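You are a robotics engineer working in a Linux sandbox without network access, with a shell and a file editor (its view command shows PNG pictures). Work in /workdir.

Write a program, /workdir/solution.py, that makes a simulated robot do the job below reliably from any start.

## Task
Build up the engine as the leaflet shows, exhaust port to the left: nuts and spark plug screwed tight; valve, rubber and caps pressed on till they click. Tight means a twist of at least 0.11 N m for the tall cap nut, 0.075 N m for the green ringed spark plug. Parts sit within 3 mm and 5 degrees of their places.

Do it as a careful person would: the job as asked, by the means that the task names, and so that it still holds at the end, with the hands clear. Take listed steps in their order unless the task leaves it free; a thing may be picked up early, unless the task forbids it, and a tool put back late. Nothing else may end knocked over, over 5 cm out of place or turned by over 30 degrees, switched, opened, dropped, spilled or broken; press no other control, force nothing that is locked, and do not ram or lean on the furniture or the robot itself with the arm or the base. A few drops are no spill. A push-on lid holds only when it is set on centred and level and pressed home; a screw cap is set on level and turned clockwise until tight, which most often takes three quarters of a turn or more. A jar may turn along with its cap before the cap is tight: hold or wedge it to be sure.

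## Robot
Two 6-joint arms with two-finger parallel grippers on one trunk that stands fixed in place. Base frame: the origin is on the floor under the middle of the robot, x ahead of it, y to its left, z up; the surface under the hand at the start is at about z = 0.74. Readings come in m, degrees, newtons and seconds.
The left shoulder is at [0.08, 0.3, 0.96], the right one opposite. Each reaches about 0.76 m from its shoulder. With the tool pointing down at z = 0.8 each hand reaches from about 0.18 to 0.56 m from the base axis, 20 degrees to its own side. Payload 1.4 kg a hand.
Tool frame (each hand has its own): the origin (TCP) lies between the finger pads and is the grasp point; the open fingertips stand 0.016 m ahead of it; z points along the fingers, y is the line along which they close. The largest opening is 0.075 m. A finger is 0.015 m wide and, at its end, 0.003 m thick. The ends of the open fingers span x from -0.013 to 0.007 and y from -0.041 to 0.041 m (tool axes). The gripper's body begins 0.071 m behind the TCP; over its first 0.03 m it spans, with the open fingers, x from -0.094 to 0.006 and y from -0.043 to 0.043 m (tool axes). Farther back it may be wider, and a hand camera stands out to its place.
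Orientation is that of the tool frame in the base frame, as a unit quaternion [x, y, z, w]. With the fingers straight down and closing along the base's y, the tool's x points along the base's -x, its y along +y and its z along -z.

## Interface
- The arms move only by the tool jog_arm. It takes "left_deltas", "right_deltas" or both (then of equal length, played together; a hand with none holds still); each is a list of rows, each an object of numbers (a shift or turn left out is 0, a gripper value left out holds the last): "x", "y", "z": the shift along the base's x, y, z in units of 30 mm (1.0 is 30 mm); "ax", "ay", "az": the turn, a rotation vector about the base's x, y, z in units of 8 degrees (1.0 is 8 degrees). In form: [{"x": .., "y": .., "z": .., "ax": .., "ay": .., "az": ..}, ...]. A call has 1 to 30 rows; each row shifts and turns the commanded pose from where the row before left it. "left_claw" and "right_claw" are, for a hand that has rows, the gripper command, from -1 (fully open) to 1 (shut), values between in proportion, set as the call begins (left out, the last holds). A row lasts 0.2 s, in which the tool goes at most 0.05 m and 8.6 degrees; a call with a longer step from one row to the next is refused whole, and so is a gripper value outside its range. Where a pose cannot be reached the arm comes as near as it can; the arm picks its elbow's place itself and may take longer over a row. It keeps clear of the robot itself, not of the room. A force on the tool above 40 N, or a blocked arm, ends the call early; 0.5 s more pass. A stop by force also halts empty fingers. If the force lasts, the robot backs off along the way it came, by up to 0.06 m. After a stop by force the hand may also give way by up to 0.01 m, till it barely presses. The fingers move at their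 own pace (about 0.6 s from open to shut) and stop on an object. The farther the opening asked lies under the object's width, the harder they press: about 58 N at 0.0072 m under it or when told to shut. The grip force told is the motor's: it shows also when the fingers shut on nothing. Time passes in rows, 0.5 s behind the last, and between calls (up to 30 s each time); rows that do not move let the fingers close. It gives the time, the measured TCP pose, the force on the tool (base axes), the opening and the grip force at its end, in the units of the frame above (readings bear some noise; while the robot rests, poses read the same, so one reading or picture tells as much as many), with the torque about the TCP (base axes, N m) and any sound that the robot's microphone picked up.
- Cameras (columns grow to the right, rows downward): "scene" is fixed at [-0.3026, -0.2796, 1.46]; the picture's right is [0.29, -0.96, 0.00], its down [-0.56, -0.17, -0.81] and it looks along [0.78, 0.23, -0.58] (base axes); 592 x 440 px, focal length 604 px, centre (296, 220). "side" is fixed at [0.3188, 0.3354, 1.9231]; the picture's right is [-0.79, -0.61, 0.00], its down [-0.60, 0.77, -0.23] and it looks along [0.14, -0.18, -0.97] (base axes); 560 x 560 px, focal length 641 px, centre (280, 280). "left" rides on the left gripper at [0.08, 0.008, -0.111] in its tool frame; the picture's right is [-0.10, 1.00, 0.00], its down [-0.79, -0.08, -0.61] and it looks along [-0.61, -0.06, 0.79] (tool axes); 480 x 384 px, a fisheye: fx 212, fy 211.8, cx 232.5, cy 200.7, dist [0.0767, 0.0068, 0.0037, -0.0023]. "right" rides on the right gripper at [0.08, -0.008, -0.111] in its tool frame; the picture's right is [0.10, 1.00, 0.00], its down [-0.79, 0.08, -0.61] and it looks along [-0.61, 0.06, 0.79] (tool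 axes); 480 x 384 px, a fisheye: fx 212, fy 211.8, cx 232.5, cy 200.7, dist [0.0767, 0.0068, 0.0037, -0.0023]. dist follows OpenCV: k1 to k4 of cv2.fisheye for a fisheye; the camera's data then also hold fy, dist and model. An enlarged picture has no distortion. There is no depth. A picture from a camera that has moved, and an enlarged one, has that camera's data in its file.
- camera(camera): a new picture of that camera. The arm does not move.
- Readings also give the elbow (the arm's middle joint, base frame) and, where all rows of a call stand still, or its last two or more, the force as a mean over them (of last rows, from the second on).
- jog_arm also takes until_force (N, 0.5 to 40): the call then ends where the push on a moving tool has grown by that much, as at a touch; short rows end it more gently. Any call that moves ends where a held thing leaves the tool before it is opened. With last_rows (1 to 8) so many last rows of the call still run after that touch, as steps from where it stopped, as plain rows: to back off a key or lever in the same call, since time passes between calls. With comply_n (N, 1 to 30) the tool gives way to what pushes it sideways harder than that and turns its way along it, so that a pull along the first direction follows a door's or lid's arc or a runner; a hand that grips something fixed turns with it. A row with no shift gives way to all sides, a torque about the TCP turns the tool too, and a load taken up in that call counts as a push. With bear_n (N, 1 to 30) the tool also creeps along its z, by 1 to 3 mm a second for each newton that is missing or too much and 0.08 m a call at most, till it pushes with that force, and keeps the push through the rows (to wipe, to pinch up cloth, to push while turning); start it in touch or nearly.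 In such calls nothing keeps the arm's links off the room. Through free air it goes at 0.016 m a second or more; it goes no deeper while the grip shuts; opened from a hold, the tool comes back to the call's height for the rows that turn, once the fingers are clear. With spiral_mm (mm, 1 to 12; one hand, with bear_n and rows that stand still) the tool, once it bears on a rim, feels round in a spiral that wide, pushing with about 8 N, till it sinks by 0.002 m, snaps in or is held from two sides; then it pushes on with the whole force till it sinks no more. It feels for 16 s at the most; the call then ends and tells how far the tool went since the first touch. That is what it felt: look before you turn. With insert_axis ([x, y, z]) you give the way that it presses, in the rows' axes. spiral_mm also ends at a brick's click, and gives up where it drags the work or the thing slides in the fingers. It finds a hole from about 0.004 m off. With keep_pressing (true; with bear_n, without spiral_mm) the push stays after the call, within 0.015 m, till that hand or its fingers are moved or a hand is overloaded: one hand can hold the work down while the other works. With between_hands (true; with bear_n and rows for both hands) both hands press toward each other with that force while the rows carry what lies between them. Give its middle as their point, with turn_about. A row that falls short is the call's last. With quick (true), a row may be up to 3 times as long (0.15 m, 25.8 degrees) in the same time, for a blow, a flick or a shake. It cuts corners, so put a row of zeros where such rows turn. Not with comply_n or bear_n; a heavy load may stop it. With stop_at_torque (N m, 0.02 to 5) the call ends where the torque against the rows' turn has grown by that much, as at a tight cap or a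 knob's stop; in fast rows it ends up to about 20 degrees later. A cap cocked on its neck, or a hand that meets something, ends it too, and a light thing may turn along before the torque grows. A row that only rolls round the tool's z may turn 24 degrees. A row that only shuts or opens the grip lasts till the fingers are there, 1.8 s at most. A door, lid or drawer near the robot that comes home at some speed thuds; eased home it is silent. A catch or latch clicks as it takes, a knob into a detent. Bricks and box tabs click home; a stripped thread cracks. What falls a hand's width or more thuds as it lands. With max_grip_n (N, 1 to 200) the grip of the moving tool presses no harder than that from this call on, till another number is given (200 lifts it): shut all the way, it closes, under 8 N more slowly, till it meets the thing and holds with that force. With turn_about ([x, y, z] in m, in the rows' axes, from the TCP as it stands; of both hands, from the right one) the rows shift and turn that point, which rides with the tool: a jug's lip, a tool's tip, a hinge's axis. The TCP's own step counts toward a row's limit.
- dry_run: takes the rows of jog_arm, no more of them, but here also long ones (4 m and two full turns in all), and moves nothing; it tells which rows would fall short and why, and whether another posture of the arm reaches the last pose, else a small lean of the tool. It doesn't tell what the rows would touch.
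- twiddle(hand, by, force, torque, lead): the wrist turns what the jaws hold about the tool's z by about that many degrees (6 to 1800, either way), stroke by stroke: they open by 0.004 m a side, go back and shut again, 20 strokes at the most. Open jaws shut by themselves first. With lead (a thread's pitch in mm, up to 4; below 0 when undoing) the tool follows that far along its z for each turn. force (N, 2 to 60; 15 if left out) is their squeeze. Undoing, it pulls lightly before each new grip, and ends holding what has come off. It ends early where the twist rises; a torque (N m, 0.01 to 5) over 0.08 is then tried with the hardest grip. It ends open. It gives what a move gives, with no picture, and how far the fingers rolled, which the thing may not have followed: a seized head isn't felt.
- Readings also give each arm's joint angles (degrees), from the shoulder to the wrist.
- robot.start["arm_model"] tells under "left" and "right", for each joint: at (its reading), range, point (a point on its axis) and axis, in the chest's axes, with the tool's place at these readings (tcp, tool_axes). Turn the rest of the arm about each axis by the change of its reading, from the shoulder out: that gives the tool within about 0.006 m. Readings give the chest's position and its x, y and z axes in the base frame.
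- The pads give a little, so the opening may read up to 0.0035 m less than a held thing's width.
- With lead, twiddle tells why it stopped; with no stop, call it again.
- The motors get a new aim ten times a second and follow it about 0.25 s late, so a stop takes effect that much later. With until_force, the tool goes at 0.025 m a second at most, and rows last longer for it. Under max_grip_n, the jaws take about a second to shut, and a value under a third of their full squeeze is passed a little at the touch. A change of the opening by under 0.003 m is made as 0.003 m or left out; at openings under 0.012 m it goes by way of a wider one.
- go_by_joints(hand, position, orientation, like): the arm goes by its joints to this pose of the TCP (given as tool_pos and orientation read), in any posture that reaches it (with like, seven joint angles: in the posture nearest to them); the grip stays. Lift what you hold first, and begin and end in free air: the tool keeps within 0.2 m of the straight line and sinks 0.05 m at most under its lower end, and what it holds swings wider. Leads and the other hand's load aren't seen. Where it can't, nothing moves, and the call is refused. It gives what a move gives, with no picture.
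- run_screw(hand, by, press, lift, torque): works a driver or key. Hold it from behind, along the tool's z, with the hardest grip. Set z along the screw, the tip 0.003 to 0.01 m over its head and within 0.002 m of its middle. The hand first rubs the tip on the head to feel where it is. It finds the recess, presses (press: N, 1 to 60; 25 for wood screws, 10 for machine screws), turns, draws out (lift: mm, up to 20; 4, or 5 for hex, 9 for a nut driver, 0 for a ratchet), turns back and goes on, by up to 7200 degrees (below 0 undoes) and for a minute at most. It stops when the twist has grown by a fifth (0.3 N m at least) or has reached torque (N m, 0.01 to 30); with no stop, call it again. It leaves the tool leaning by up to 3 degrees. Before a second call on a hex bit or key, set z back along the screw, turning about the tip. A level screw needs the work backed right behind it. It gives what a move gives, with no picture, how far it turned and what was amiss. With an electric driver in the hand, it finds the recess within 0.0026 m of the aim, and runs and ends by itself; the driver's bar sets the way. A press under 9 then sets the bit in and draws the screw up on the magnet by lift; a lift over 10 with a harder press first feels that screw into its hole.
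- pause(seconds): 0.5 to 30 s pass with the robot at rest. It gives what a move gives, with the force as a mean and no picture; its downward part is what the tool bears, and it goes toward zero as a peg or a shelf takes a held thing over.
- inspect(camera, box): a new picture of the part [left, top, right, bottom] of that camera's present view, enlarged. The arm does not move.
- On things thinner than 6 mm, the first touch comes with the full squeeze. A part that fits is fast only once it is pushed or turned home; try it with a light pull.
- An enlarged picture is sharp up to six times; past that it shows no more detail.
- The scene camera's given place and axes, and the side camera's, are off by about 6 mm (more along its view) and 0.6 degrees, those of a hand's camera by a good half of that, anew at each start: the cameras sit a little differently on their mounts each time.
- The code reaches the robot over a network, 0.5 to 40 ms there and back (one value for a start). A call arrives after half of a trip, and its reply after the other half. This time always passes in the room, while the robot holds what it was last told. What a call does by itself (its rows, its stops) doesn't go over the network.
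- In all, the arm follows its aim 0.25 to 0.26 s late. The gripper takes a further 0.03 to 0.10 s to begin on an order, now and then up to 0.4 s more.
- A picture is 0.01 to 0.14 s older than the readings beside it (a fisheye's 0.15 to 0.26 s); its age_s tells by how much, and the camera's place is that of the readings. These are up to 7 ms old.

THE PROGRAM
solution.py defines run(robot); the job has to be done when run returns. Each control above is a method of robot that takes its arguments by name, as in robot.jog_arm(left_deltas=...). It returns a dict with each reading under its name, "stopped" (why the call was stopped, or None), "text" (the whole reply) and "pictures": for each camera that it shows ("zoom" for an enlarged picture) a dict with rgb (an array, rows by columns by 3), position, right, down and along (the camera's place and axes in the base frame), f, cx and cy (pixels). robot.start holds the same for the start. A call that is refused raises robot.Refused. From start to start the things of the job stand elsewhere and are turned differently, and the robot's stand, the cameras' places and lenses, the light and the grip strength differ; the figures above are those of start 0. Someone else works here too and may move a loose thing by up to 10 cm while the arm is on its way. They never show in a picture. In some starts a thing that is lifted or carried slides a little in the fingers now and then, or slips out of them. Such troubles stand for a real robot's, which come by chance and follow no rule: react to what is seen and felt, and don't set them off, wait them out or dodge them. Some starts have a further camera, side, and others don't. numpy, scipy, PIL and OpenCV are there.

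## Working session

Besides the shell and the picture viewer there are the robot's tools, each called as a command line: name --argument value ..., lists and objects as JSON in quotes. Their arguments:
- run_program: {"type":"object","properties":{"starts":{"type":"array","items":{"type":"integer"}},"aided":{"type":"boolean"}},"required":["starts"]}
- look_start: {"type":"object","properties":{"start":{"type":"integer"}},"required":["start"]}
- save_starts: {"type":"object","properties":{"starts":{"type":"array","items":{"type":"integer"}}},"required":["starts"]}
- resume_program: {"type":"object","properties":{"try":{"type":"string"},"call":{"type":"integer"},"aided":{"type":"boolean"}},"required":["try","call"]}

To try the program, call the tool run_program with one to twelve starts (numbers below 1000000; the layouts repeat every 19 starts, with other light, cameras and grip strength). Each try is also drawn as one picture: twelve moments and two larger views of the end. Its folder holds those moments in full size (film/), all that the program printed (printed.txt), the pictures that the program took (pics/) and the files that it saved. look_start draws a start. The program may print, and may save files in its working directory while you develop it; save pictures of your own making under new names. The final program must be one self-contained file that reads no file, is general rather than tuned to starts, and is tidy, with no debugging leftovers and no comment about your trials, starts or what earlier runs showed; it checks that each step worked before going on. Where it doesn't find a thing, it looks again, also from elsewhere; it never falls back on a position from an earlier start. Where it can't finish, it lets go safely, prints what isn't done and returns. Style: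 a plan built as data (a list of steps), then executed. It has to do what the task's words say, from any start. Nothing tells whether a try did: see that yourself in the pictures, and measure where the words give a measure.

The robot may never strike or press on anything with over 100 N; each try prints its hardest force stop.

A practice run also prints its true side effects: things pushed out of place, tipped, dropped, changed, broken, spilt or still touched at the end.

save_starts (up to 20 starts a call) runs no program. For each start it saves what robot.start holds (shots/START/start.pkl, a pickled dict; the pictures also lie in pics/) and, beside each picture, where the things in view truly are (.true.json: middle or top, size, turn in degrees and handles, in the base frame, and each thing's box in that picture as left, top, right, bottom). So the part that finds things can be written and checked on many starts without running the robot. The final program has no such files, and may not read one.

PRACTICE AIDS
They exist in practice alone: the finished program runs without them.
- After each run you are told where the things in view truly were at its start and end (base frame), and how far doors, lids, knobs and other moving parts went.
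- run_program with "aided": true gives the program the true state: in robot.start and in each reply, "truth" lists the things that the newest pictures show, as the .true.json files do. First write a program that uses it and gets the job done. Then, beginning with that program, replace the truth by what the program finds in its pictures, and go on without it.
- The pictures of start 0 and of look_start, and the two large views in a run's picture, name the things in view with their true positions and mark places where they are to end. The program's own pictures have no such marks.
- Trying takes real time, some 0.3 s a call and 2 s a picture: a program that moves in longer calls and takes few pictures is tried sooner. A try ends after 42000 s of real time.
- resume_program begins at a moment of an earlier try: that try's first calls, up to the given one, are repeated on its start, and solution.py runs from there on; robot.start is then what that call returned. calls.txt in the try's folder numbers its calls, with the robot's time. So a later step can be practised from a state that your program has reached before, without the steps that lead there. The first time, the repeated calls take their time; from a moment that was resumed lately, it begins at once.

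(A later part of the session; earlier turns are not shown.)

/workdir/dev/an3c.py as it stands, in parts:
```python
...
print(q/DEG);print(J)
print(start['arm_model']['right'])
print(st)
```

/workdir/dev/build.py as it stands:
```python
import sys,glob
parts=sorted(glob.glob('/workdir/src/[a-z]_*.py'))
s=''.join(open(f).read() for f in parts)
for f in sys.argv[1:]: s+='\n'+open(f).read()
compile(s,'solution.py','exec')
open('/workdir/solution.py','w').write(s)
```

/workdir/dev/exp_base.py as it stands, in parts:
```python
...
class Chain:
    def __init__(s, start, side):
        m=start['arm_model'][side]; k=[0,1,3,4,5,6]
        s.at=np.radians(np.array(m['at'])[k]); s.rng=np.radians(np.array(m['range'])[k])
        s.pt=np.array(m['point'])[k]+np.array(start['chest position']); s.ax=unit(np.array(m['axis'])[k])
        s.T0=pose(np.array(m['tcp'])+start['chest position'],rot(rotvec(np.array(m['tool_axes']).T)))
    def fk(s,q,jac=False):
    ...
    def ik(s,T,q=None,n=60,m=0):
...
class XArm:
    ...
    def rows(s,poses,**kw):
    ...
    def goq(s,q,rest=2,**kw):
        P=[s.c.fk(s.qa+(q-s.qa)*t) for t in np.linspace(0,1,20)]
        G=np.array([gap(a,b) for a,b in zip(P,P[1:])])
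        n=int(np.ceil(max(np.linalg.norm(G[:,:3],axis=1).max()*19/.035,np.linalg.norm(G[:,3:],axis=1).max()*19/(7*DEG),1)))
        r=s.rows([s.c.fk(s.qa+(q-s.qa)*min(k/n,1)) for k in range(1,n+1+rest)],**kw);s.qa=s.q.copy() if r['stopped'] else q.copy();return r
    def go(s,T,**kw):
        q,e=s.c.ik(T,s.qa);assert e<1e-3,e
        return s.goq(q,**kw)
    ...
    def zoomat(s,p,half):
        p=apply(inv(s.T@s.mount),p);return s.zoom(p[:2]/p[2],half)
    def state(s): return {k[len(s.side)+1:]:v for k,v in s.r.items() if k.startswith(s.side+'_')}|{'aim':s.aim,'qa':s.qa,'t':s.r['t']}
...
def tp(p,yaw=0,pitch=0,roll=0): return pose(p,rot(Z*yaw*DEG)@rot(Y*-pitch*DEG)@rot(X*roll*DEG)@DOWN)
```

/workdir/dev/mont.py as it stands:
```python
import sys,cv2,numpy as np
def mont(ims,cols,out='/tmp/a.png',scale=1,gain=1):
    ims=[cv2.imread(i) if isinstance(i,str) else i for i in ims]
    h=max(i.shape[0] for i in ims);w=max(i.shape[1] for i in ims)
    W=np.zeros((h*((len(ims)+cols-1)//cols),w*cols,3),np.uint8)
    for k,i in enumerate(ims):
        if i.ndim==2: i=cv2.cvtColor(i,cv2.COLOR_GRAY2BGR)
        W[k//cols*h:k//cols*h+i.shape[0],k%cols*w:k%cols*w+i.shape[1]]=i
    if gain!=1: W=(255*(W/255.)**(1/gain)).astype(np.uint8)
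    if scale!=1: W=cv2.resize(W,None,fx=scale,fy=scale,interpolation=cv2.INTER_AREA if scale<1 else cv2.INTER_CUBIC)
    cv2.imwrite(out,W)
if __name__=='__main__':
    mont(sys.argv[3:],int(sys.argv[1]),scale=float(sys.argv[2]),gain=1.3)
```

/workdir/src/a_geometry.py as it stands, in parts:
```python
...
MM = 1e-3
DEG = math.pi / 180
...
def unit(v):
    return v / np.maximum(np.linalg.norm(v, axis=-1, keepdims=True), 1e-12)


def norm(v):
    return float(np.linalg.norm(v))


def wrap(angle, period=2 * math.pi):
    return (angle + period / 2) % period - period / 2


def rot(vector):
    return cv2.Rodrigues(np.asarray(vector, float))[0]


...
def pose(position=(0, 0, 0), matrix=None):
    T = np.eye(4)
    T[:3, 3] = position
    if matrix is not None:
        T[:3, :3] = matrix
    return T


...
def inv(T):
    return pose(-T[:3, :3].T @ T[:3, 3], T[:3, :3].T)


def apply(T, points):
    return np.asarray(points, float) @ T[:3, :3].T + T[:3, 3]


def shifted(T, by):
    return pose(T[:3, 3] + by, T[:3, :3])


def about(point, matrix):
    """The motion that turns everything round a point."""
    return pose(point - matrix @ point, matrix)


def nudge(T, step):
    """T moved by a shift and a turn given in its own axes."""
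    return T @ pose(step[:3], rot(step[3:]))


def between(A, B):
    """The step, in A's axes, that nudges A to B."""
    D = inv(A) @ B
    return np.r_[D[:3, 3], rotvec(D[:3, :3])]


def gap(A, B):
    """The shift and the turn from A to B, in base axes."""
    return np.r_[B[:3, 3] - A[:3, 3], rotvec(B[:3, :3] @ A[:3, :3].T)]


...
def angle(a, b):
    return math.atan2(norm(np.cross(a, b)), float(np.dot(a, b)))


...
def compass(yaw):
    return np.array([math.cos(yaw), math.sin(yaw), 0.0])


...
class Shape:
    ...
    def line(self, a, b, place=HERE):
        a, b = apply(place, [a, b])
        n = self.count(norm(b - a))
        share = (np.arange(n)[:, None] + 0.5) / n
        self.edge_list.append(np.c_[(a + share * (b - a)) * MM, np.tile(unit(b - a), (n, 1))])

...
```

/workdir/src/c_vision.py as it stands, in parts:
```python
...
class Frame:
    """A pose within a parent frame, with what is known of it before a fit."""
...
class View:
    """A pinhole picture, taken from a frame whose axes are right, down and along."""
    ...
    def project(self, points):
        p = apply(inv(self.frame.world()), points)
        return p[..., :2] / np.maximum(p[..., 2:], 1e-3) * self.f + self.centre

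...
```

```bash
cd /workdir/dev; cat > exp4.py <<'EOF'
def run(robot):
    rng=np.random.default_rng(2)
    arms={s:XArm(robot,s) for s in ('left','right')};L,R=arms['left'],arms['right']
    out=dict(start=robot.start,shots=[])
    park={'left':np.radians([5,-40,140,10,90,0]),'right':np.radians([-10,-40,140,10,90,0])}
    for s,a in arms.items():
        a.go(shifted(a.T,[0,0,.1]));a.goq(park[s])
    def shot(tag,pics): out['shots'].append((tag,L.state(),R.state(),pics))
    def claw(a,v): a.rows([a.aim]*4,**{a.side+'_claw':v})
    def aimcam(a,eye,target):
        best=None
        for k in range(300):
            T=tp([0,0,0],rng.uniform(-30,150),rng.uniform(-10,100),rng.uniform(-40,40))
            T[:3,3]=eye-T[:3,:3]@a.mount[:3,3]
            p=apply(inv(T@a.mount),target)
            if not(p[2]>0 and abs(p[0]/p[2])<.5 and -.7<p[1]/p[2]<-.25): continue
            q,e=a.c.ik(T,a.qa,m=.1)
            if e<1e-4 and T[2,3]>.96 and (best is None or norm(q-a.qa)<norm(best-a.qa)): best=q
        return best
    P=np.array([.40,.06,1.0])
    for yaw,pitch,roll in ((0,0,0),(-45,20,0),(-90,0,0),(-90,45,0),(-60,80,0),(45,10,0),(0,60,0)):
        T=tp(P,yaw,pitch,roll);q,e=L.c.ik(T,L.qa)
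        if e>1e-3: print('no',yaw,pitch);continue
        L.goq(q,rest=4)
        for eye in (P+[-.02,-.24,.06],P+[-.14,-.2,.12]):
            q=aimcam(R,eye,apply(T,[-.02,0,-.05]))
            if q is None: print('noeye');continue
            R.goq(q,rest=4)
            for v in (-1,.5):
                claw(L,v)
                shot('other',[R.zoomat(apply(L.T,[-.02,0,-.06]),.55),R.zoomat(apply(L.T,[0,0,-.015]),.26)])
    R.goq(park['right']);L.go(tp([.36,.2,.98],0,0,0));R.go(tp([.36,-.36,.98],0,0,0))
    for v in (-1,-.5,0,.3,.6,.8,1):
        for a in (L,R): claw(a,v)
        shot('own',[a.zoomat(apply(a.T,[-.01,0,-.02]),h) for a in (L,R) for h in (.6,.2)])
    pickle.dump(out,open('data.pkl','wb'))
EOF
python3 build.py exp_base.py exp4.py
```

```text
(no output)
```

run_program --starts '[9]'

```text
start 9: the program ran to its end; ended at 101 s after 109 calls; force stops 0; side effects: none; picture: runs/012_start9/film.png
truly, at the start (base frame, m): base gasket middle [0.32, 0.125, 0.755], turned -105.0 degrees; copper head gasket middle [0.351, 0.241, 0.755], turned -105.0 degrees; finned barrel middle [0.511, 0.103, 0.777], turned 93.0 degrees; cylinder head middle [0.511, 0.3, 0.756], turned -16.0 degrees; hollow dowel middle [0.662, 0.052, 0.748], turned -68.0 degrees; hollow dowel middle [0.408, -0.37, 0.748], turned -119.0 degrees; thick washer middle [0.308, -0.025, 0.756], turned -90.0 degrees; thick washer middle [0.308, -0.075, 0.756], turned -90.0 degrees; thick washer middle [0.308, -0.125, 0.756], turned -90.0 degrees; thick washer middle [0.308, -0.175, 0.756], turned -90.0 degrees; tall cap nut middle [0.392, -0.057, 0.752], turned 65.0 degrees; tall cap nut middle [0.405, -0.104, 0.747], turned -170.0 degrees; tall cap nut middle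 [0.35, -0.125, 0.761], turned -90.0 degrees; tall cap nut middle [0.293, -0.274, 0.747], turned -171.0 degrees; green ringed spark plug middle [0.586, -0.253, 0.75], turned -114.0 degrees; plug cap middle [0.474, -0.322, 0.75], turned -133.0 degrees
truly, at the end (base frame, m): base gasket middle [0.32, 0.125, 0.755], turned -105.0 degrees; copper head gasket middle [0.351, 0.241, 0.755], turned -105.0 degrees; finned barrel middle [0.511, 0.103, 0.777], turned 93.0 degrees; cylinder head middle [0.511, 0.3, 0.756], turned -16.0 degrees; hollow dowel middle [0.662, 0.052, 0.748], turned -68.0 degrees; hollow dowel middle [0.408, -0.37, 0.748], turned -119.0 degrees; thick washer middle [0.308, -0.025, 0.756], turned -90.0 degrees; thick washer middle [0.308, -0.075, 0.756], turned -90.0 degrees; thick washer middle [0.308, -0.125, 0.756], turned -90.0 degrees; thick washer middle [0.308, -0.175, 0.756], turned -90.0 degrees; tall cap nut middle [0.392, -0.057, 0.752], turned 65.0 degrees; tall cap nut middle [0.405, -0.104, 0.747], turned -170.0 degrees; tall cap nut middle [0.35, -0.125, 0.761], turned -90.0 degrees; tall cap nut middle [0.293, -0.274, 0.747], turned -171.0 degrees; green ringed spark plug middle [0.586, -0.253, 0.75], turned -114.0 degrees; plug cap middle [0.474, -0.322, 0.75], turned -133.0 degrees
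no 0 0
no -90 0
no 45 10
60.4 right ['right hand out of reach, approached as far as the arm can: row 1 (row 1: the arm would meet the other arm; short by 0.005 m and 0.0 degrees)']
65.4 right ['right hand out of reach, approached as far as the arm can: row 2 (row 2: the arm would meet the other arm; short by 0.02 m and 2.0 degrees)']
```

```bash
cd /workdir/dev; cat > an4.py <<'EOF'
from lib import *
D=pickle.load(open('../runs/012_start9/data.pkl','rb'))
S=D['shots'];print([(s[0],s[1]['opening']) for s in S])
o=[s for s in S if s[0]=='other']
mont([s[3][0]['rgb'][...,::-1] for s in o[:12]],4,gain=1.9,scale=.9)
o=[s for s in S if s[0]=='own']
mont([o[k][3][j]['rgb'][...,::-1] for j in (0,1) for k in (0,2,5,6)],4,gain=1.9,out='/tmp/b.png',scale=.9)
EOF
python3 an4.py
```

```text
[('other', 0.075), ('other', 0.0187), ('other', 0.0747), ('other', 0.019), ('other', 0.0747), ('other', 0.0182), ('other', 0.0745), ('other', 0.0185), ('other', 0.0745), ('other', 0.0185), ('other', 0.0747), ('other', 0.019), ('other', 0.0745), ('other', 0.019), ('other', 0.075), ('other', 0.0185), ('own', 0.0745), ('own', 0.0565), ('own', 0.0375), ('own', 0.0265), ('own', 0.0145), ('own', 0.007), ('own', 0.0)]
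```

View /tmp/a.png

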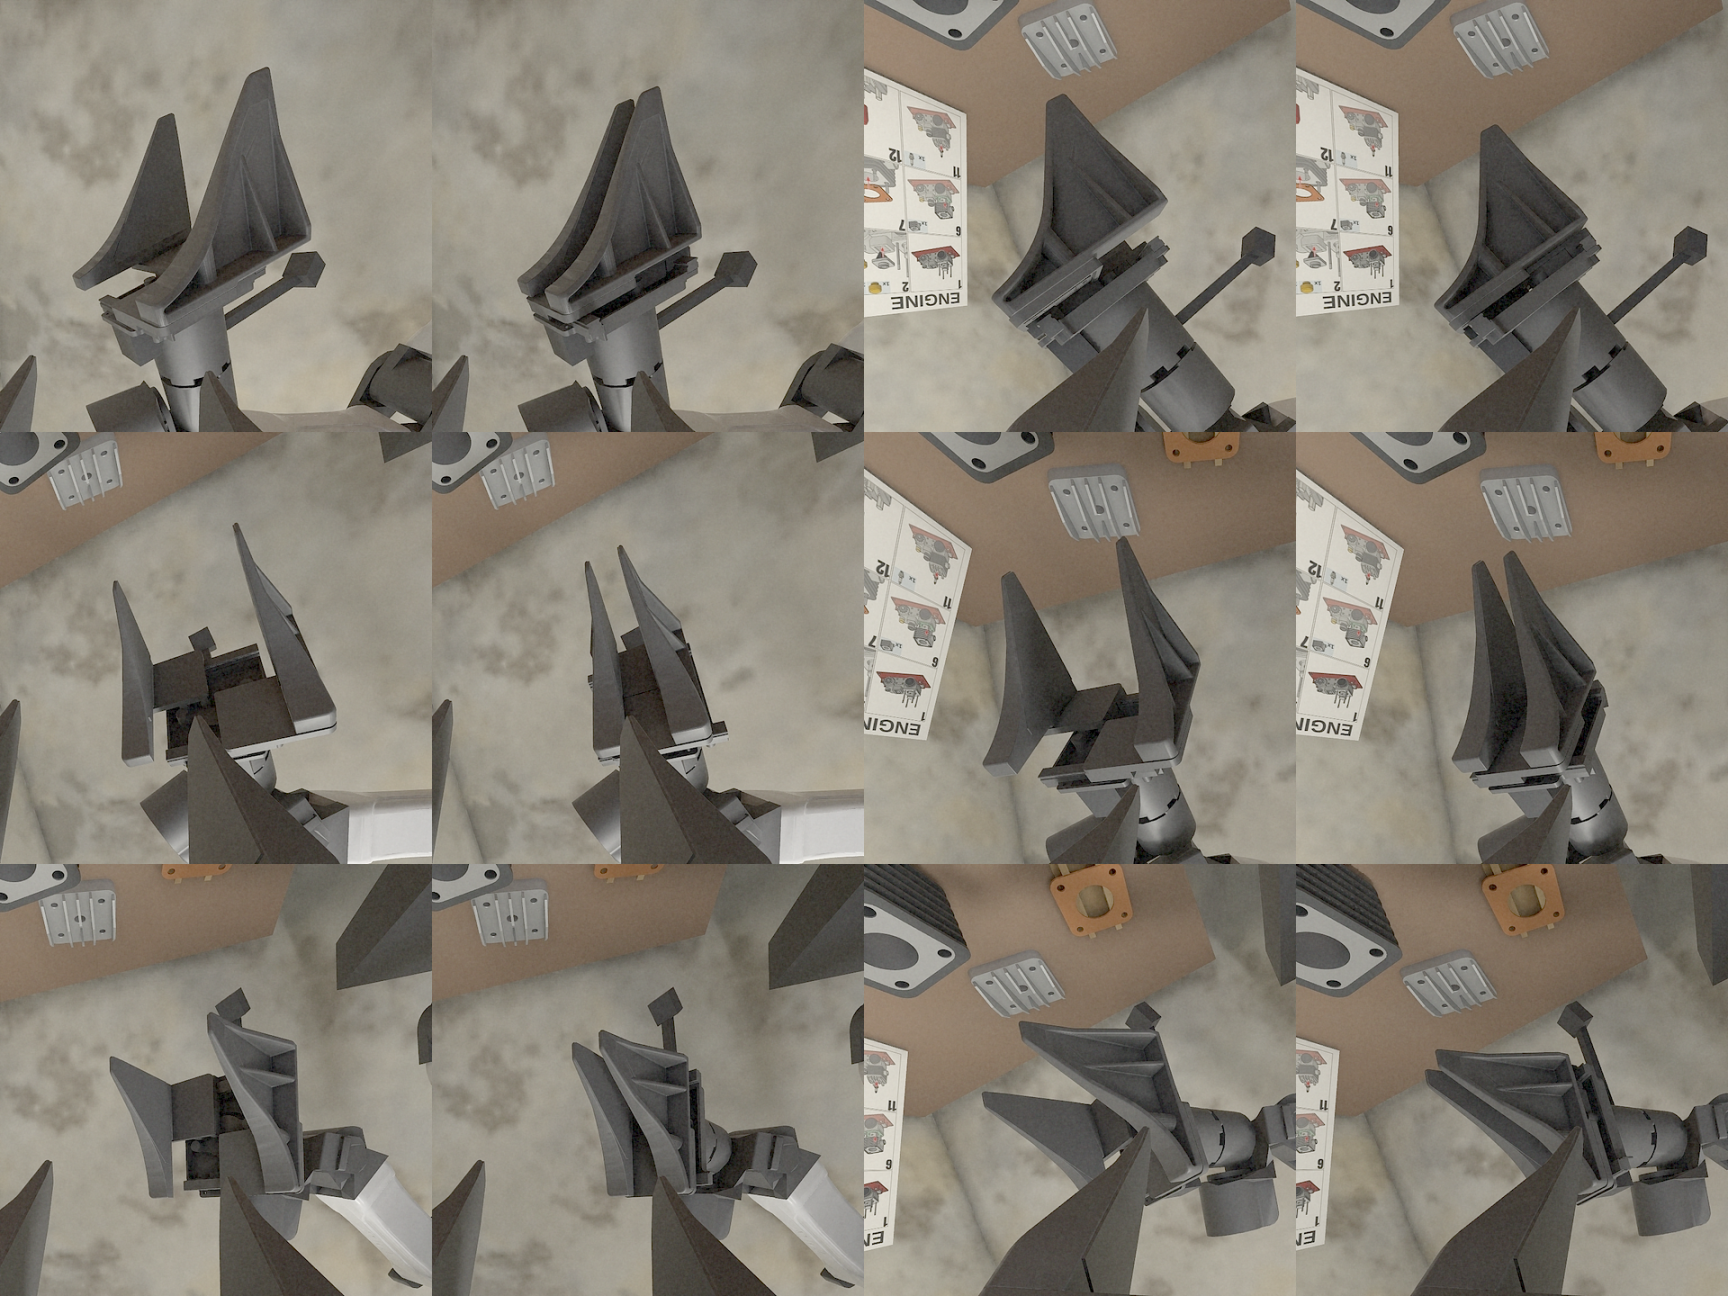

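View /tmp/b.png

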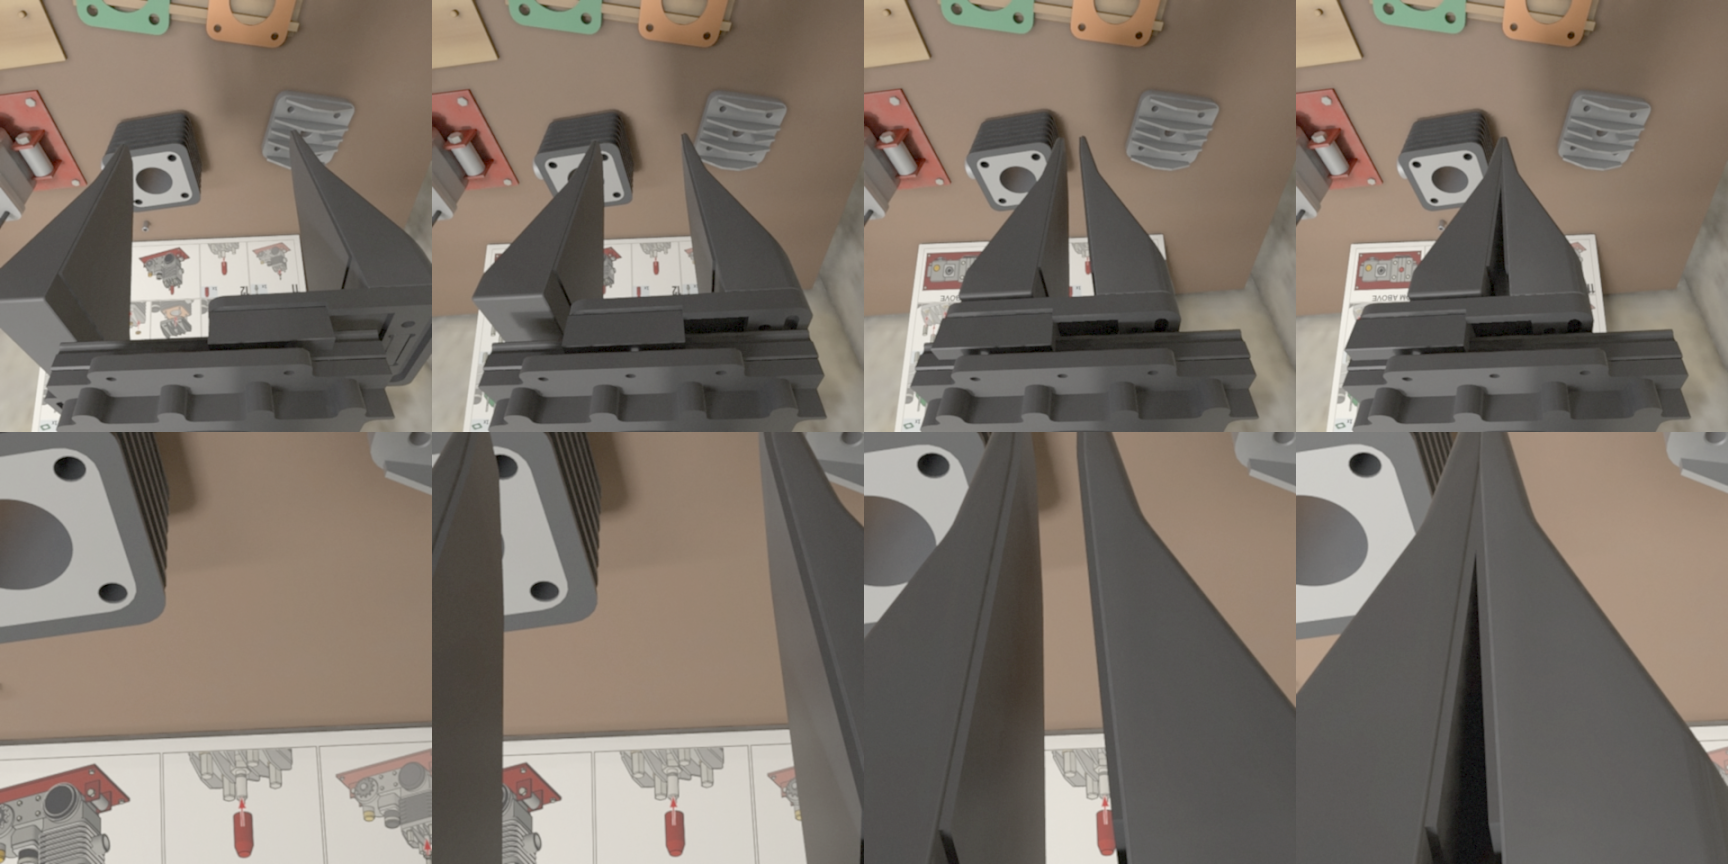

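```bash
cd /workdir
cat > src/d_linkage.py <<'EOF'
# ---------------------------------------------------------------- an arm's joints

JOINTS = [0, 1, 3, 4, 5, 6]
DOWN = np.diag([-1.0, 1.0, -1.0])
MASSES = np.array([0, 1.47, 0.98, 0.47, 0.4, 0.9])
OFFSET, SAG, PLAY, BASE, MOUNT = (slice(k, k + 6) for k in range(0, 30, 6))
USUAL_ERRORS = np.r_[np.zeros(6), np.array([0, 0.04, 0.1, 0.25, 0.4, 0]) * DEG,
                     np.array([-0.2, -0.06, -0.05, -0.1, -0.17, -0.1]) * DEG, np.zeros(12)]
ERROR_SPREAD = np.r_[np.full(6, 2.5 * DEG), np.array([0.01, 0.05, 0.1, 0.25, 0.3, 0.1]) * DEG,
                     np.full(6, 0.1 * DEG), np.full(3, 2 * MM), 0.7 * DEG, 1.2 * DEG, 0.01 * DEG,
                     np.full(3, 0.4 * MM), np.full(3, 0.15 * DEG)]


def turns(axis, angles):
    """The matrices that turn about one of the three axes."""
    R = np.zeros(np.shape(angles) + (3, 3))
    i, j = (axis + 1) % 3, (axis + 2) % 3
    R[..., axis, axis] = 1
    R[..., i, i] = R[..., j, j] = np.cos(angles)
    R[..., j, i] = np.sin(angles)
    R[..., i, j] = -R[..., j, i]
    return R


class Linkage:
    """The geometry of one arm, and the errors of its joint readings as learnt from pictures."""

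    def __init__(self, start, side):
        model = start["arm_model"][side]
        rest = np.radians(model["at"])[JOINTS]
        points, axes = np.array(model["point"])[JOINTS], unit(np.array(model["axis"])[JOINTS])
        wrist = points[4] + axes[4] * np.dot(points[5] - points[4], axes[4])
        steps = np.diff(np.vstack([points[:4], wrist]), axis=0)
        self.bars = (steps[:, 2] + 1j * (steps @ compass(rest[0]))) * np.exp(-1j * np.r_[0, np.cumsum(rest[1:4])])
        self.foot = points[0] + start["chest position"]
        self.tip = np.array(model["tool_axes"]) @ (model["tcp"] - wrist)
        self.limits = np.radians(model["range"])[JOINTS]
        self.errors, self.spread = USUAL_ERRORS.copy(), np.diag(ERROR_SPREAD ** 2)

    def links(self, angles):
        """For joint angles (one set or many): a point on each axis, the axes, and the tool's pose."""
        pitch = np.cumsum(angles[..., 1:4], -1)
        flat = self.bars[0] + np.cumsum(self.bars[1:] * np.exp(1j * pitch), -1)
        flat = np.concatenate([0 * flat[..., :1], 0 * flat[..., :1] + self.bars[0], flat, flat[..., -1:]], -1)
        plane = turns(2, angles[..., 0])
        points = self.foot + flat.imag[..., None] * plane[..., None, :, 0] + flat.real[..., None] * Z
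        fork = plane @ turns(1, pitch[..., 2] - math.pi)
        T = np.zeros(angles.shape[:-1] + (4, 4))
        T[..., :3, :3] = fork @ turns(0, math.pi / 2 - angles[..., 4]) @ DOWN @ turns(2, angles[..., 5])
        T[..., :3, 3], T[..., 3, 3] = points[..., 5, :] + T[..., :3, :3] @ self.tip, 1
        across = plane[..., 1]
        return points, np.stack([plane[..., 2], across, across, across, -fork[..., 0], T[..., :3, 2]], -2), T

    def solve(self, T):
        """The joint angles for tool poses, and by what angle they keep clear of their limits."""
        wrist = T[..., :3, 3] - T[..., :3, :3] @ self.tip - self.foot
        swivel = np.arctan2(wrist[..., 1], wrist[..., 0])
        R = turns(2, -swivel) @ T[..., :3, :3]
        pitch = np.arctan2(-R[..., 0, 2], -R[..., 2, 2]) + math.pi
        rest = wrist[..., 2] + 1j * np.hypot(wrist[..., 0], wrist[..., 1]) - self.bars[0]
        rest = rest - self.bars[3] * np.exp(1j * pitch)
        upper, fore = np.abs(self.bars[1:3])
        cosine = (np.abs(rest) ** 2 - upper ** 2 - fore ** 2) / (2 * upper * fore)
        bend = np.arccos(np.clip(cosine, -1, 1))
        elbow = bend - np.angle(self.bars[2] / self.bars[1])
        shoulder = np.angle(rest / (self.bars[1] + self.bars[2] * np.exp(1j * elbow)))
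        angles = np.stack([swivel, shoulder, elbow, wrap(pitch - shoulder - elbow),
                           np.arccos(np.clip(R[..., 1, 2], -1, 1)), np.arctan2(R[..., 1, 0], R[..., 1, 1])], -1)
        room = np.minimum(angles - self.limits[:, 0], self.limits[:, 1] - angles).min(-1)
        return angles, np.minimum(room, bend - 12 * DEG - np.maximum(np.abs(cosine) - 1, 0))

    def weight(self, angles):
        """The torque of the arm's weight about each joint."""
        points, axes, T = self.links(angles)
        ends = np.concatenate([points[..., 1:, :], (T @ [-0.04, 0, -0.04, 1])[..., None, :3]], -2)
        outer = np.cumsum(MASSES[::-1])[::-1, None]
        moments = np.cumsum((MASSES[:, None] * (points + ends) / 2)[..., ::-1, :], -2)[..., ::-1, :] - outer * points
        return 9.8 * (axes[..., 1] * moments[..., 0] - axes[..., 0] * moments[..., 1])

    def base(self):
        return shifted(about(self.foot, rot(self.errors[BASE][3:])), self.errors[BASE][:3])

    def slip(self, q, lead=0.0):
        """True joint angles less their readings; lead is how far the command is ahead of the readings."""
        return self.errors[OFFSET] + self.errors[SAG] * self.weight(q) + self.errors[PLAY] * np.tanh(lead / 0.005)

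    def true(self, q, lead=0.0):
        """The links where they truly are at the given readings."""
        points, axes, T = self.links(q + self.slip(q, lead))
        base = self.base()
        return apply(base, points), axes @ base[:3, :3].T, base @ T

    def readings(self, T):
        """The readings at which the tool truly has these poses, and the room left to the limits."""
        angles, room = self.solve(inv(self.base()) @ T)
        q = angles - self.slip(angles - self.errors[OFFSET])
        return q, np.minimum(room, np.minimum(q - self.limits[:, 0], self.limits[:, 1] - q).min(-1))

    def jacobian(self, q, point=None):
        points, axes, T = self.true(q)
        return np.c_[np.cross(axes, (T[:3, 3] if point is None else point) - points), axes].T

    def influence(self, q, lead):
        """The tool's true pose, and how each error nudges it."""
        T = self.true(q, lead)[2]
        back = np.kron(np.eye(2), T[:3, :3].T)
        J = back @ self.jacobian(q)
        base = np.eye(6)
        base[:3, 3:] = np.cross(np.eye(3), T[:3, 3] - self.foot).T
        return T, np.hstack([J, J * self.weight(q), J * np.tanh(lead / 0.005), back @ base, np.eye(6)])


def calibrate(sightings, engine, engine_free):
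    """Fit the arms' errors, and the engine's place, to hand poses that were seen relative to the engine."""
    linkages = list(dict.fromkeys(s[0] for s in sightings))
    size = len(ERROR_SPREAD)
    sigma = np.r_[np.array([0.05, 0.05, 0.2]) * (1 if engine_free else 1e-7), np.tile(ERROR_SPREAD, len(linkages))]
    roughness = np.diag(np.r_[np.full(3, 0.5 * MM), np.full(3, 0.1 * DEG)] ** 2)
    for round_number in range(4):
        total = np.diag(sigma ** -2.0)
        push = total @ np.concatenate([np.zeros(3)] + [USUAL_ERRORS - k.errors for k in linkages])
        for linkage, q, lead, seen, spread in sightings:
            T, influence = linkage.influence(q, lead)
            J = np.zeros((6, len(sigma)))
            first = 3 + size * linkages.index(linkage)
            J[:, first:first + size] = influence
            J[:3, :3] = -T[:3, :3].T @ np.c_[X, Y, np.cross(Z, T[:3, 3] - engine.T[:3, 3])]
            J[3:, 2] = -T[2, :3]
            error = between(nudge(T, linkage.errors[MOUNT]), engine.T @ seen)
            weight = np.linalg.inv(spread + roughness)
            if round_number:
                weight /= 1 + error @ weight @ error / 30
            total += J.T @ weight @ J
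            push += J.T @ weight @ error
        spread = np.linalg.inv(total * np.outer(sigma, sigma)) * np.outer(sigma, sigma)
        step = spread @ push
        engine.T = pose(engine.T[:3, 3] + [step[0], step[1], 0], rot(Z * step[2]) @ engine.T[:3, :3])
        for k, linkage in enumerate(linkages):
            own = slice(3 + size * k, 3 + size * (k + 1))
            linkage.errors, linkage.spread = linkage.errors + step[own], spread[own, own]


EOF
cd dev; cat > t3.py <<'EOF'
from lib import *
def st2(k,st):
    T=pose(st['tool_pos'],Rotation.from_quat(st['orientation']).as_matrix());q=k.solve(T)[0]
    return q,st['qa']-q,T
def load_cal(n,use=None,quiet=True):
    TE,res,start=pickle.load(open(f'/workdir/dev/cal{n}.pkl','rb'))
    K={s:Linkage(start,s) for s in ('left','right')};eng=Frame(TE);S=[];M={}
    for i,(s,st,Cr,Cam,sp,r) in enumerate(res[:72]):
        if r<.8: continue
        q,lead,T=st2(K[s],st);M.setdefault(s,inv(T)@Cr);m=M[s]
        if not quiet and i<3: print((q-np.radians(np.array(st['joint angles'])[JOINTS]))/DEG,gap(K[s].links(q)[2],T)*1e3)
        A=np.zeros((6,6));R=m[:3,:3];A[:3,:3]=A[3:,3:]=R;A[:3,3:]=np.cross(m[:3,3],R.T).T
        S.append((K[s],q,lead,Cam@inv(m),A@sp@A.T/16))
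    ERROR_SPREAD[MOUNT]=[.003]*3+[.006]*3
    U=S if use is None else [x for s in K for x in [y for y in S if y[0] is K[s]][:use]]
    calibrate(U,eng,True)
    E=np.array([between(nudge(k.true(q,l)[2],k.errors[MOUNT]),eng.T@seen) for k,q,l,seen,sp in S])
    if not quiet: print(n,use,np.sqrt((E**2).mean(0))*[1e3,1e3,1e3,57.3,57.3,57.3],eng.T[:3,3]*1e3)
    return K,M,eng
if __name__=='__main__':
  for n in (9,27,28):
    for use in (3,5,8,12,None):
        t=time.time();K,M,eng=load_cal(n,use,False) if use is None else load_cal(n,use,None)
    print(time.time()-t)
    for k in K.values(): print(k.errors.reshape(5,6)*57.3)
  print(k.bars,k.tip)
  q=np.random.uniform(-.3,.3,(1000,6))+np.radians([0,26,94,50,90,0]);T=k.true(q)[2];print(np.abs(k.readings(T)[0]-q).max(0)*57.3)
EOF
export OMP_NUM_THREADS=1 OPENBLAS_NUM_THREADS=1; python3 t3.py | grep -v '^\[.*\] \['
```

```text
9 3 [0.9  0.95 0.53 0.17 0.16 0.15] [487.98 -94.3  740.  ]
9 5 [0.78 0.76 0.46 0.18 0.16 0.15] [487.46 -94.92 740.  ]
9 8 [0.57 0.77 0.52 0.11 0.12 0.12] [487.45 -96.26 740.  ]
9 12 [0.51 0.71 0.47 0.1  0.11 0.1 ] [487.28 -96.18 740.  ]
9 None [0.5  0.66 0.39 0.09 0.09 0.1 ] [486.9 -95.7 740. ]
0.16499090194702148
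[[-0.91 -0.19  0.75 -1.93 -0.13  1.82]
 [ 0.    0.03  0.05  0.2   0.38  0.  ]
 [-0.2  -0.08 -0.04 -0.06 -0.02  0.05]
 [-0.01  0.05  0.1   0.11 -0.76 -0.  ]
 [ 0.04  0.15  0.17  0.24  0.34 -0.  ]]
[[-0.96  0.39  0.62  0.33 -0.54  1.9 ]
 [ 0.    0.05  0.08  0.24  0.79  0.  ]
 [-0.2  -0.08 -0.04 -0.04 -0.12 -0.08]
 [ 0.01 -0.05 -0.03  0.08 -1.5  -0.  ]
 [ 0.03 -0.12  0.01  0.31 -0.13  0.05]]
27 3 [1.61 1.51 1.29 0.29 0.25 0.21] [499.32 -93.25 740.  ]
27 5 [0.64 0.83 0.55 0.16 0.19 0.12] [497.56 -87.47 740.  ]
27 8 [0.63 0.78 0.55 0.12 0.16 0.12] [497.23 -88.1  740.  ]
27 12 [0.57 0.76 0.54 0.11 0.16 0.1 ] [497.34 -87.58 740.  ]
27 None [0.56 0.65 0.41 0.1  0.14 0.1 ] [497.43 -87.03 740.  ]
0.16804790496826172
[[ 1.99  0.29 -0.8   0.03  3.17 -1.54]
 [ 0.    0.03  0.09  0.21  0.51  0.  ]
 [-0.2  -0.07 -0.04 -0.04  0.01  0.04]
 [ 0.02  0.06 -0.06  0.18 -0.7   0.  ]
 [ 0.33  0.06 -0.11 -0.18 -0.14 -0.05]]
[[ 1.27  0.1   0.58 -3.5   1.34 -2.13]
 [ 0.    0.05  0.04  0.24  0.72  0.  ]
 [-0.19 -0.06 -0.04 -0.05 -0.11 -0.08]
 [-0.02 -0.06  0.04 -0.06 -1.25  0.  ]
 [-0.07  0.14  0.05 -0.18 -0.05 -0.05]]
28 3 [1.02 0.84 0.59 0.24 0.18 0.14] [488.19 -97.02 740.  ]
28 5 [0.86 0.84 0.44 0.23 0.16 0.14] [486.99 -97.17 740.  ]
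28 8 [0.59 0.82 0.49 0.13 0.11 0.13] [486.59 -97.25 740.  ]
28 12 [0.55 0.77 0.46 0.11 0.1  0.12] [486.69 -96.96 740.  ]
28 None [0.51 0.7  0.38 0.1  0.09 0.11] [487.06 -95.79 740.  ]
0.16927003860473633
[[-0.88 -0.15  0.48 -1.81 -0.13  2.07]
 [ 0.    0.04  0.07  0.21  0.39  0.  ]
 [-0.2  -0.06 -0.03 -0.06  0.01  0.03]
 [-0.01  0.03  0.08  0.03 -0.81 -0.  ]
 [ 0.09  0.16 -0.   -0.07 -0.11 -0.01]]
[[-1.01  0.33  0.49  0.38 -0.52  1.66]
 [ 0.    0.05  0.1   0.13  0.81  0.  ]
 [-0.18 -0.09 -0.04 -0.05 -0.09 -0.09]
 [ 0.01 -0.03 -0.03  0.1  -1.42 -0.  ]
 [-0.2  -0.14  0.05 -0.27  0.16  0.04]]
[0.   0.   0.01 0.   0.   0.  ]
```

```bash
cd /workdir/dev; cat > grip1.py <<'EOF'
from t3 import *
K,M,eng=load_cal(9)
D=pickle.load(open('../runs/012_start9/data.pkl','rb'))
def hand(side,st):
    q,lead,T=st2(K[side],st);return K[side].true(q,lead)[2]
mount={s:nudge(np.eye(4),K[s].errors[MOUNT])@M[s] for s in K}
if __name__=='__main__':
  print(M)
  ims=[]
  o=[s for s in D['shots'] if s[0]=='other']
  for k in (0,2,3,6,10,11,12,14):
    tag,L,R,P=o[k]
    cam=Frame(inv(hand('left',L))@hand('right',R)@mount['right']);v=View(P[0],cam)
    e=v.eye();sg=np.sign(e[1]);print(k,e*1e3)
    # rectify onto the near finger's inner plane
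    xs=np.arange(-120,110,.5);zs=np.arange(-200,30,.5)
    G=np.stack(np.broadcast_arrays(xs[None,:],-sg*L['opening']*500,zs[:,None]),-1)*MM
    im=cv2.remap(v.rgb[...,::-1].copy(),v.project(G).astype(np.float32),None,cv2.INTER_CUBIC)
    im=(255*(im/255.)**(1/1.9)).astype(np.uint8)
    for x in range(-120,110,20): cv2.line(im,((x+120)*2,0),((x+120)*2,999),(0,255,255) if x else (0,0,255),1)
    for z in range(-200,30,20): cv2.line(im,(0,(z+200)*2),(999,(z+200)*2),(0,255,255) if z else (0,0,255),1)
    ims.append(im)
  mont(ims,4)
EOF
python3 grip1.py
```

```text
{'left': array([[-0.1 , -0.79, -0.61,  0.08],
       [ 1.  , -0.08, -0.06,  0.01],
       [-0.  , -0.61,  0.79, -0.11],
       [ 0.  ,  0.  ,  0.  ,  1.  ]]), 'right': array([[ 0.1 , -0.79, -0.61,  0.08],
       [ 1.  ,  0.08,  0.06, -0.01],
       [-0.  , -0.61,  0.79, -0.11],
       [ 0.  ,  0.  ,  0.  ,  1.  ]])}
0 [-160.2  -194.94   10.64]
2 [ -86.49 -240.74  -91.19]
3 [ -86.38 -240.82  -91.12]
6 [-230.38 -126.38   43.54]
10 [-134.81 -205.33   87.35]
11 [-134.83 -205.38   87.43]
12 [ -34.56 -212.54 -157.04]
14 [ -32.11 -194.53 -180.49]
```

View /tmp/a.png

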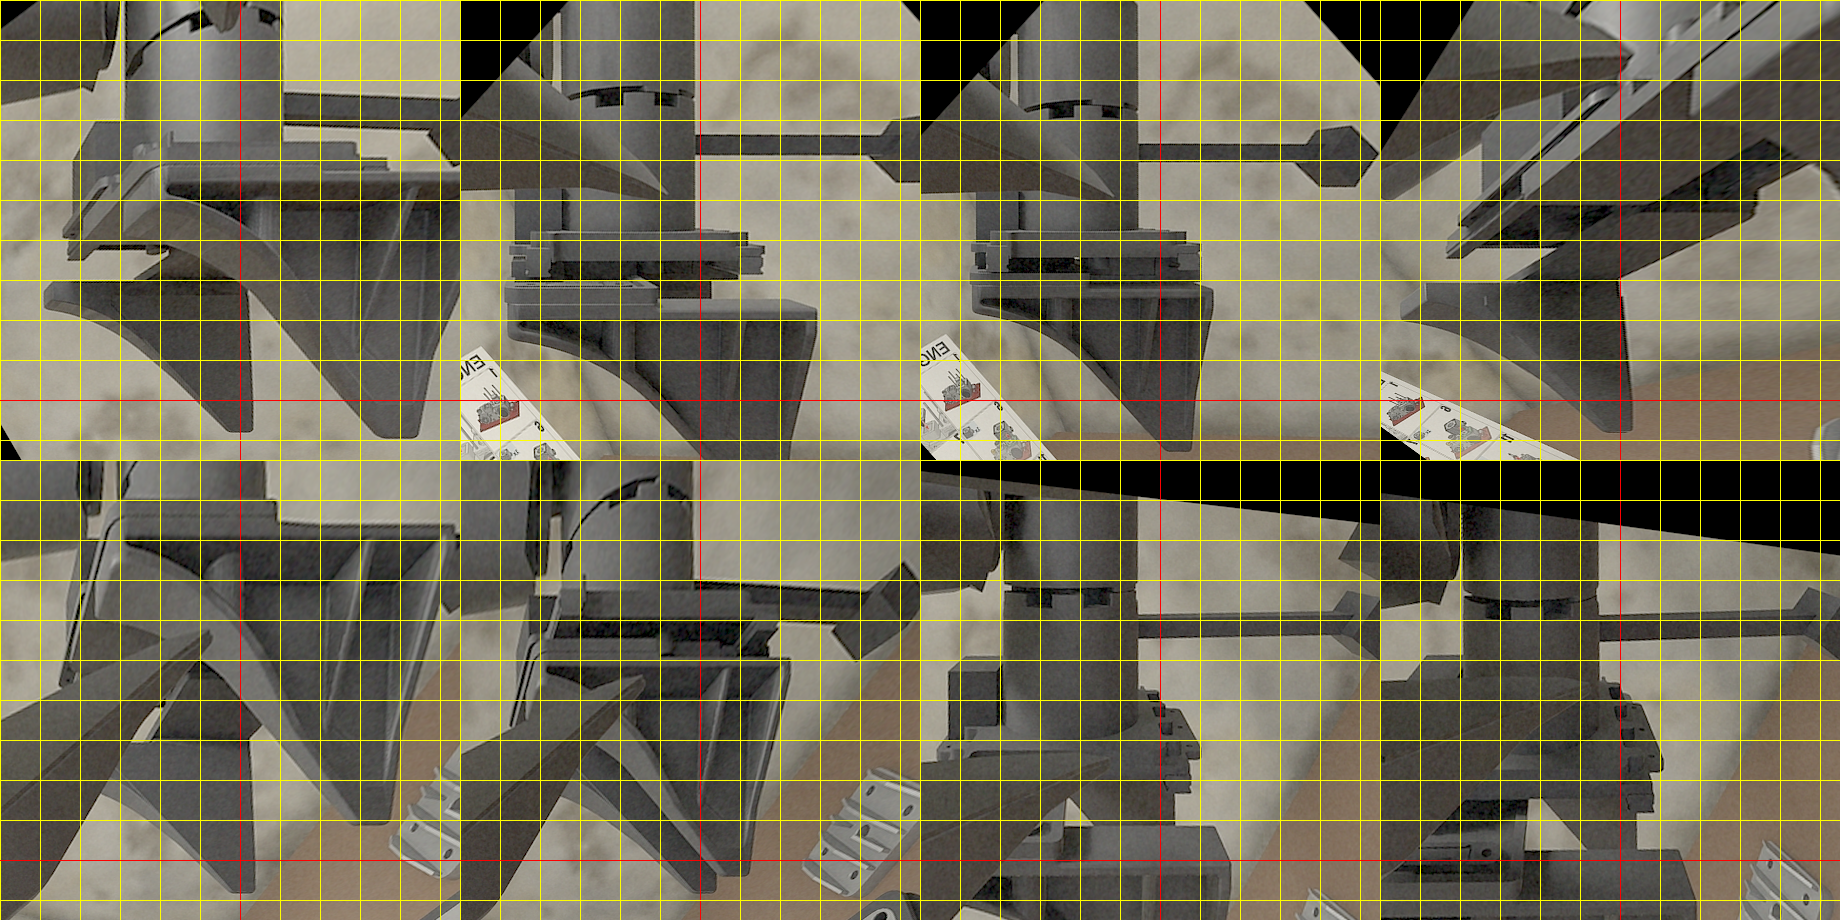

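```bash
cd /workdir/dev; cat > grip2.py <<'EOF'
from grip1 import *
o=[s for s in D['shots'] if s[0]=='own'];ims=[]
for k,j,side in ((6,0,'left'),(4,0,'left'),(6,2,'right'),(4,2,'right')):
    tag,L,R,P=o[k];v=View(P[j],Frame(mount[side]))
    ys=np.arange(-45,45,.2);zs=np.arange(22,-80,-.2)
    G=np.stack(np.broadcast_arrays(6+(zs[:,None]-16)*.054,ys[None,:],zs[:,None]),-1)*MM
    im=cv2.remap(v.rgb[...,::-1].copy(),v.project(G).astype(np.float32),None,cv2.INTER_CUBIC)
    im=(255*np.minimum(im/255.*2.5,1)**(1/1.3)).astype(np.uint8)
    for y in range(-40,45,10): cv2.line(im,((y+45)*5,0),((y+45)*5,999),(0,255,255) if y else (0,0,255),1)
    for z in range(20,-80,-10): cv2.line(im,(0,(22-z)*5),(999,(22-z)*5),(0,255,255) if z else (0,0,255),1)
    ims.append(im)
mont(ims,4)
EOF
python3 grip2.py
```

```text
(no output)
```

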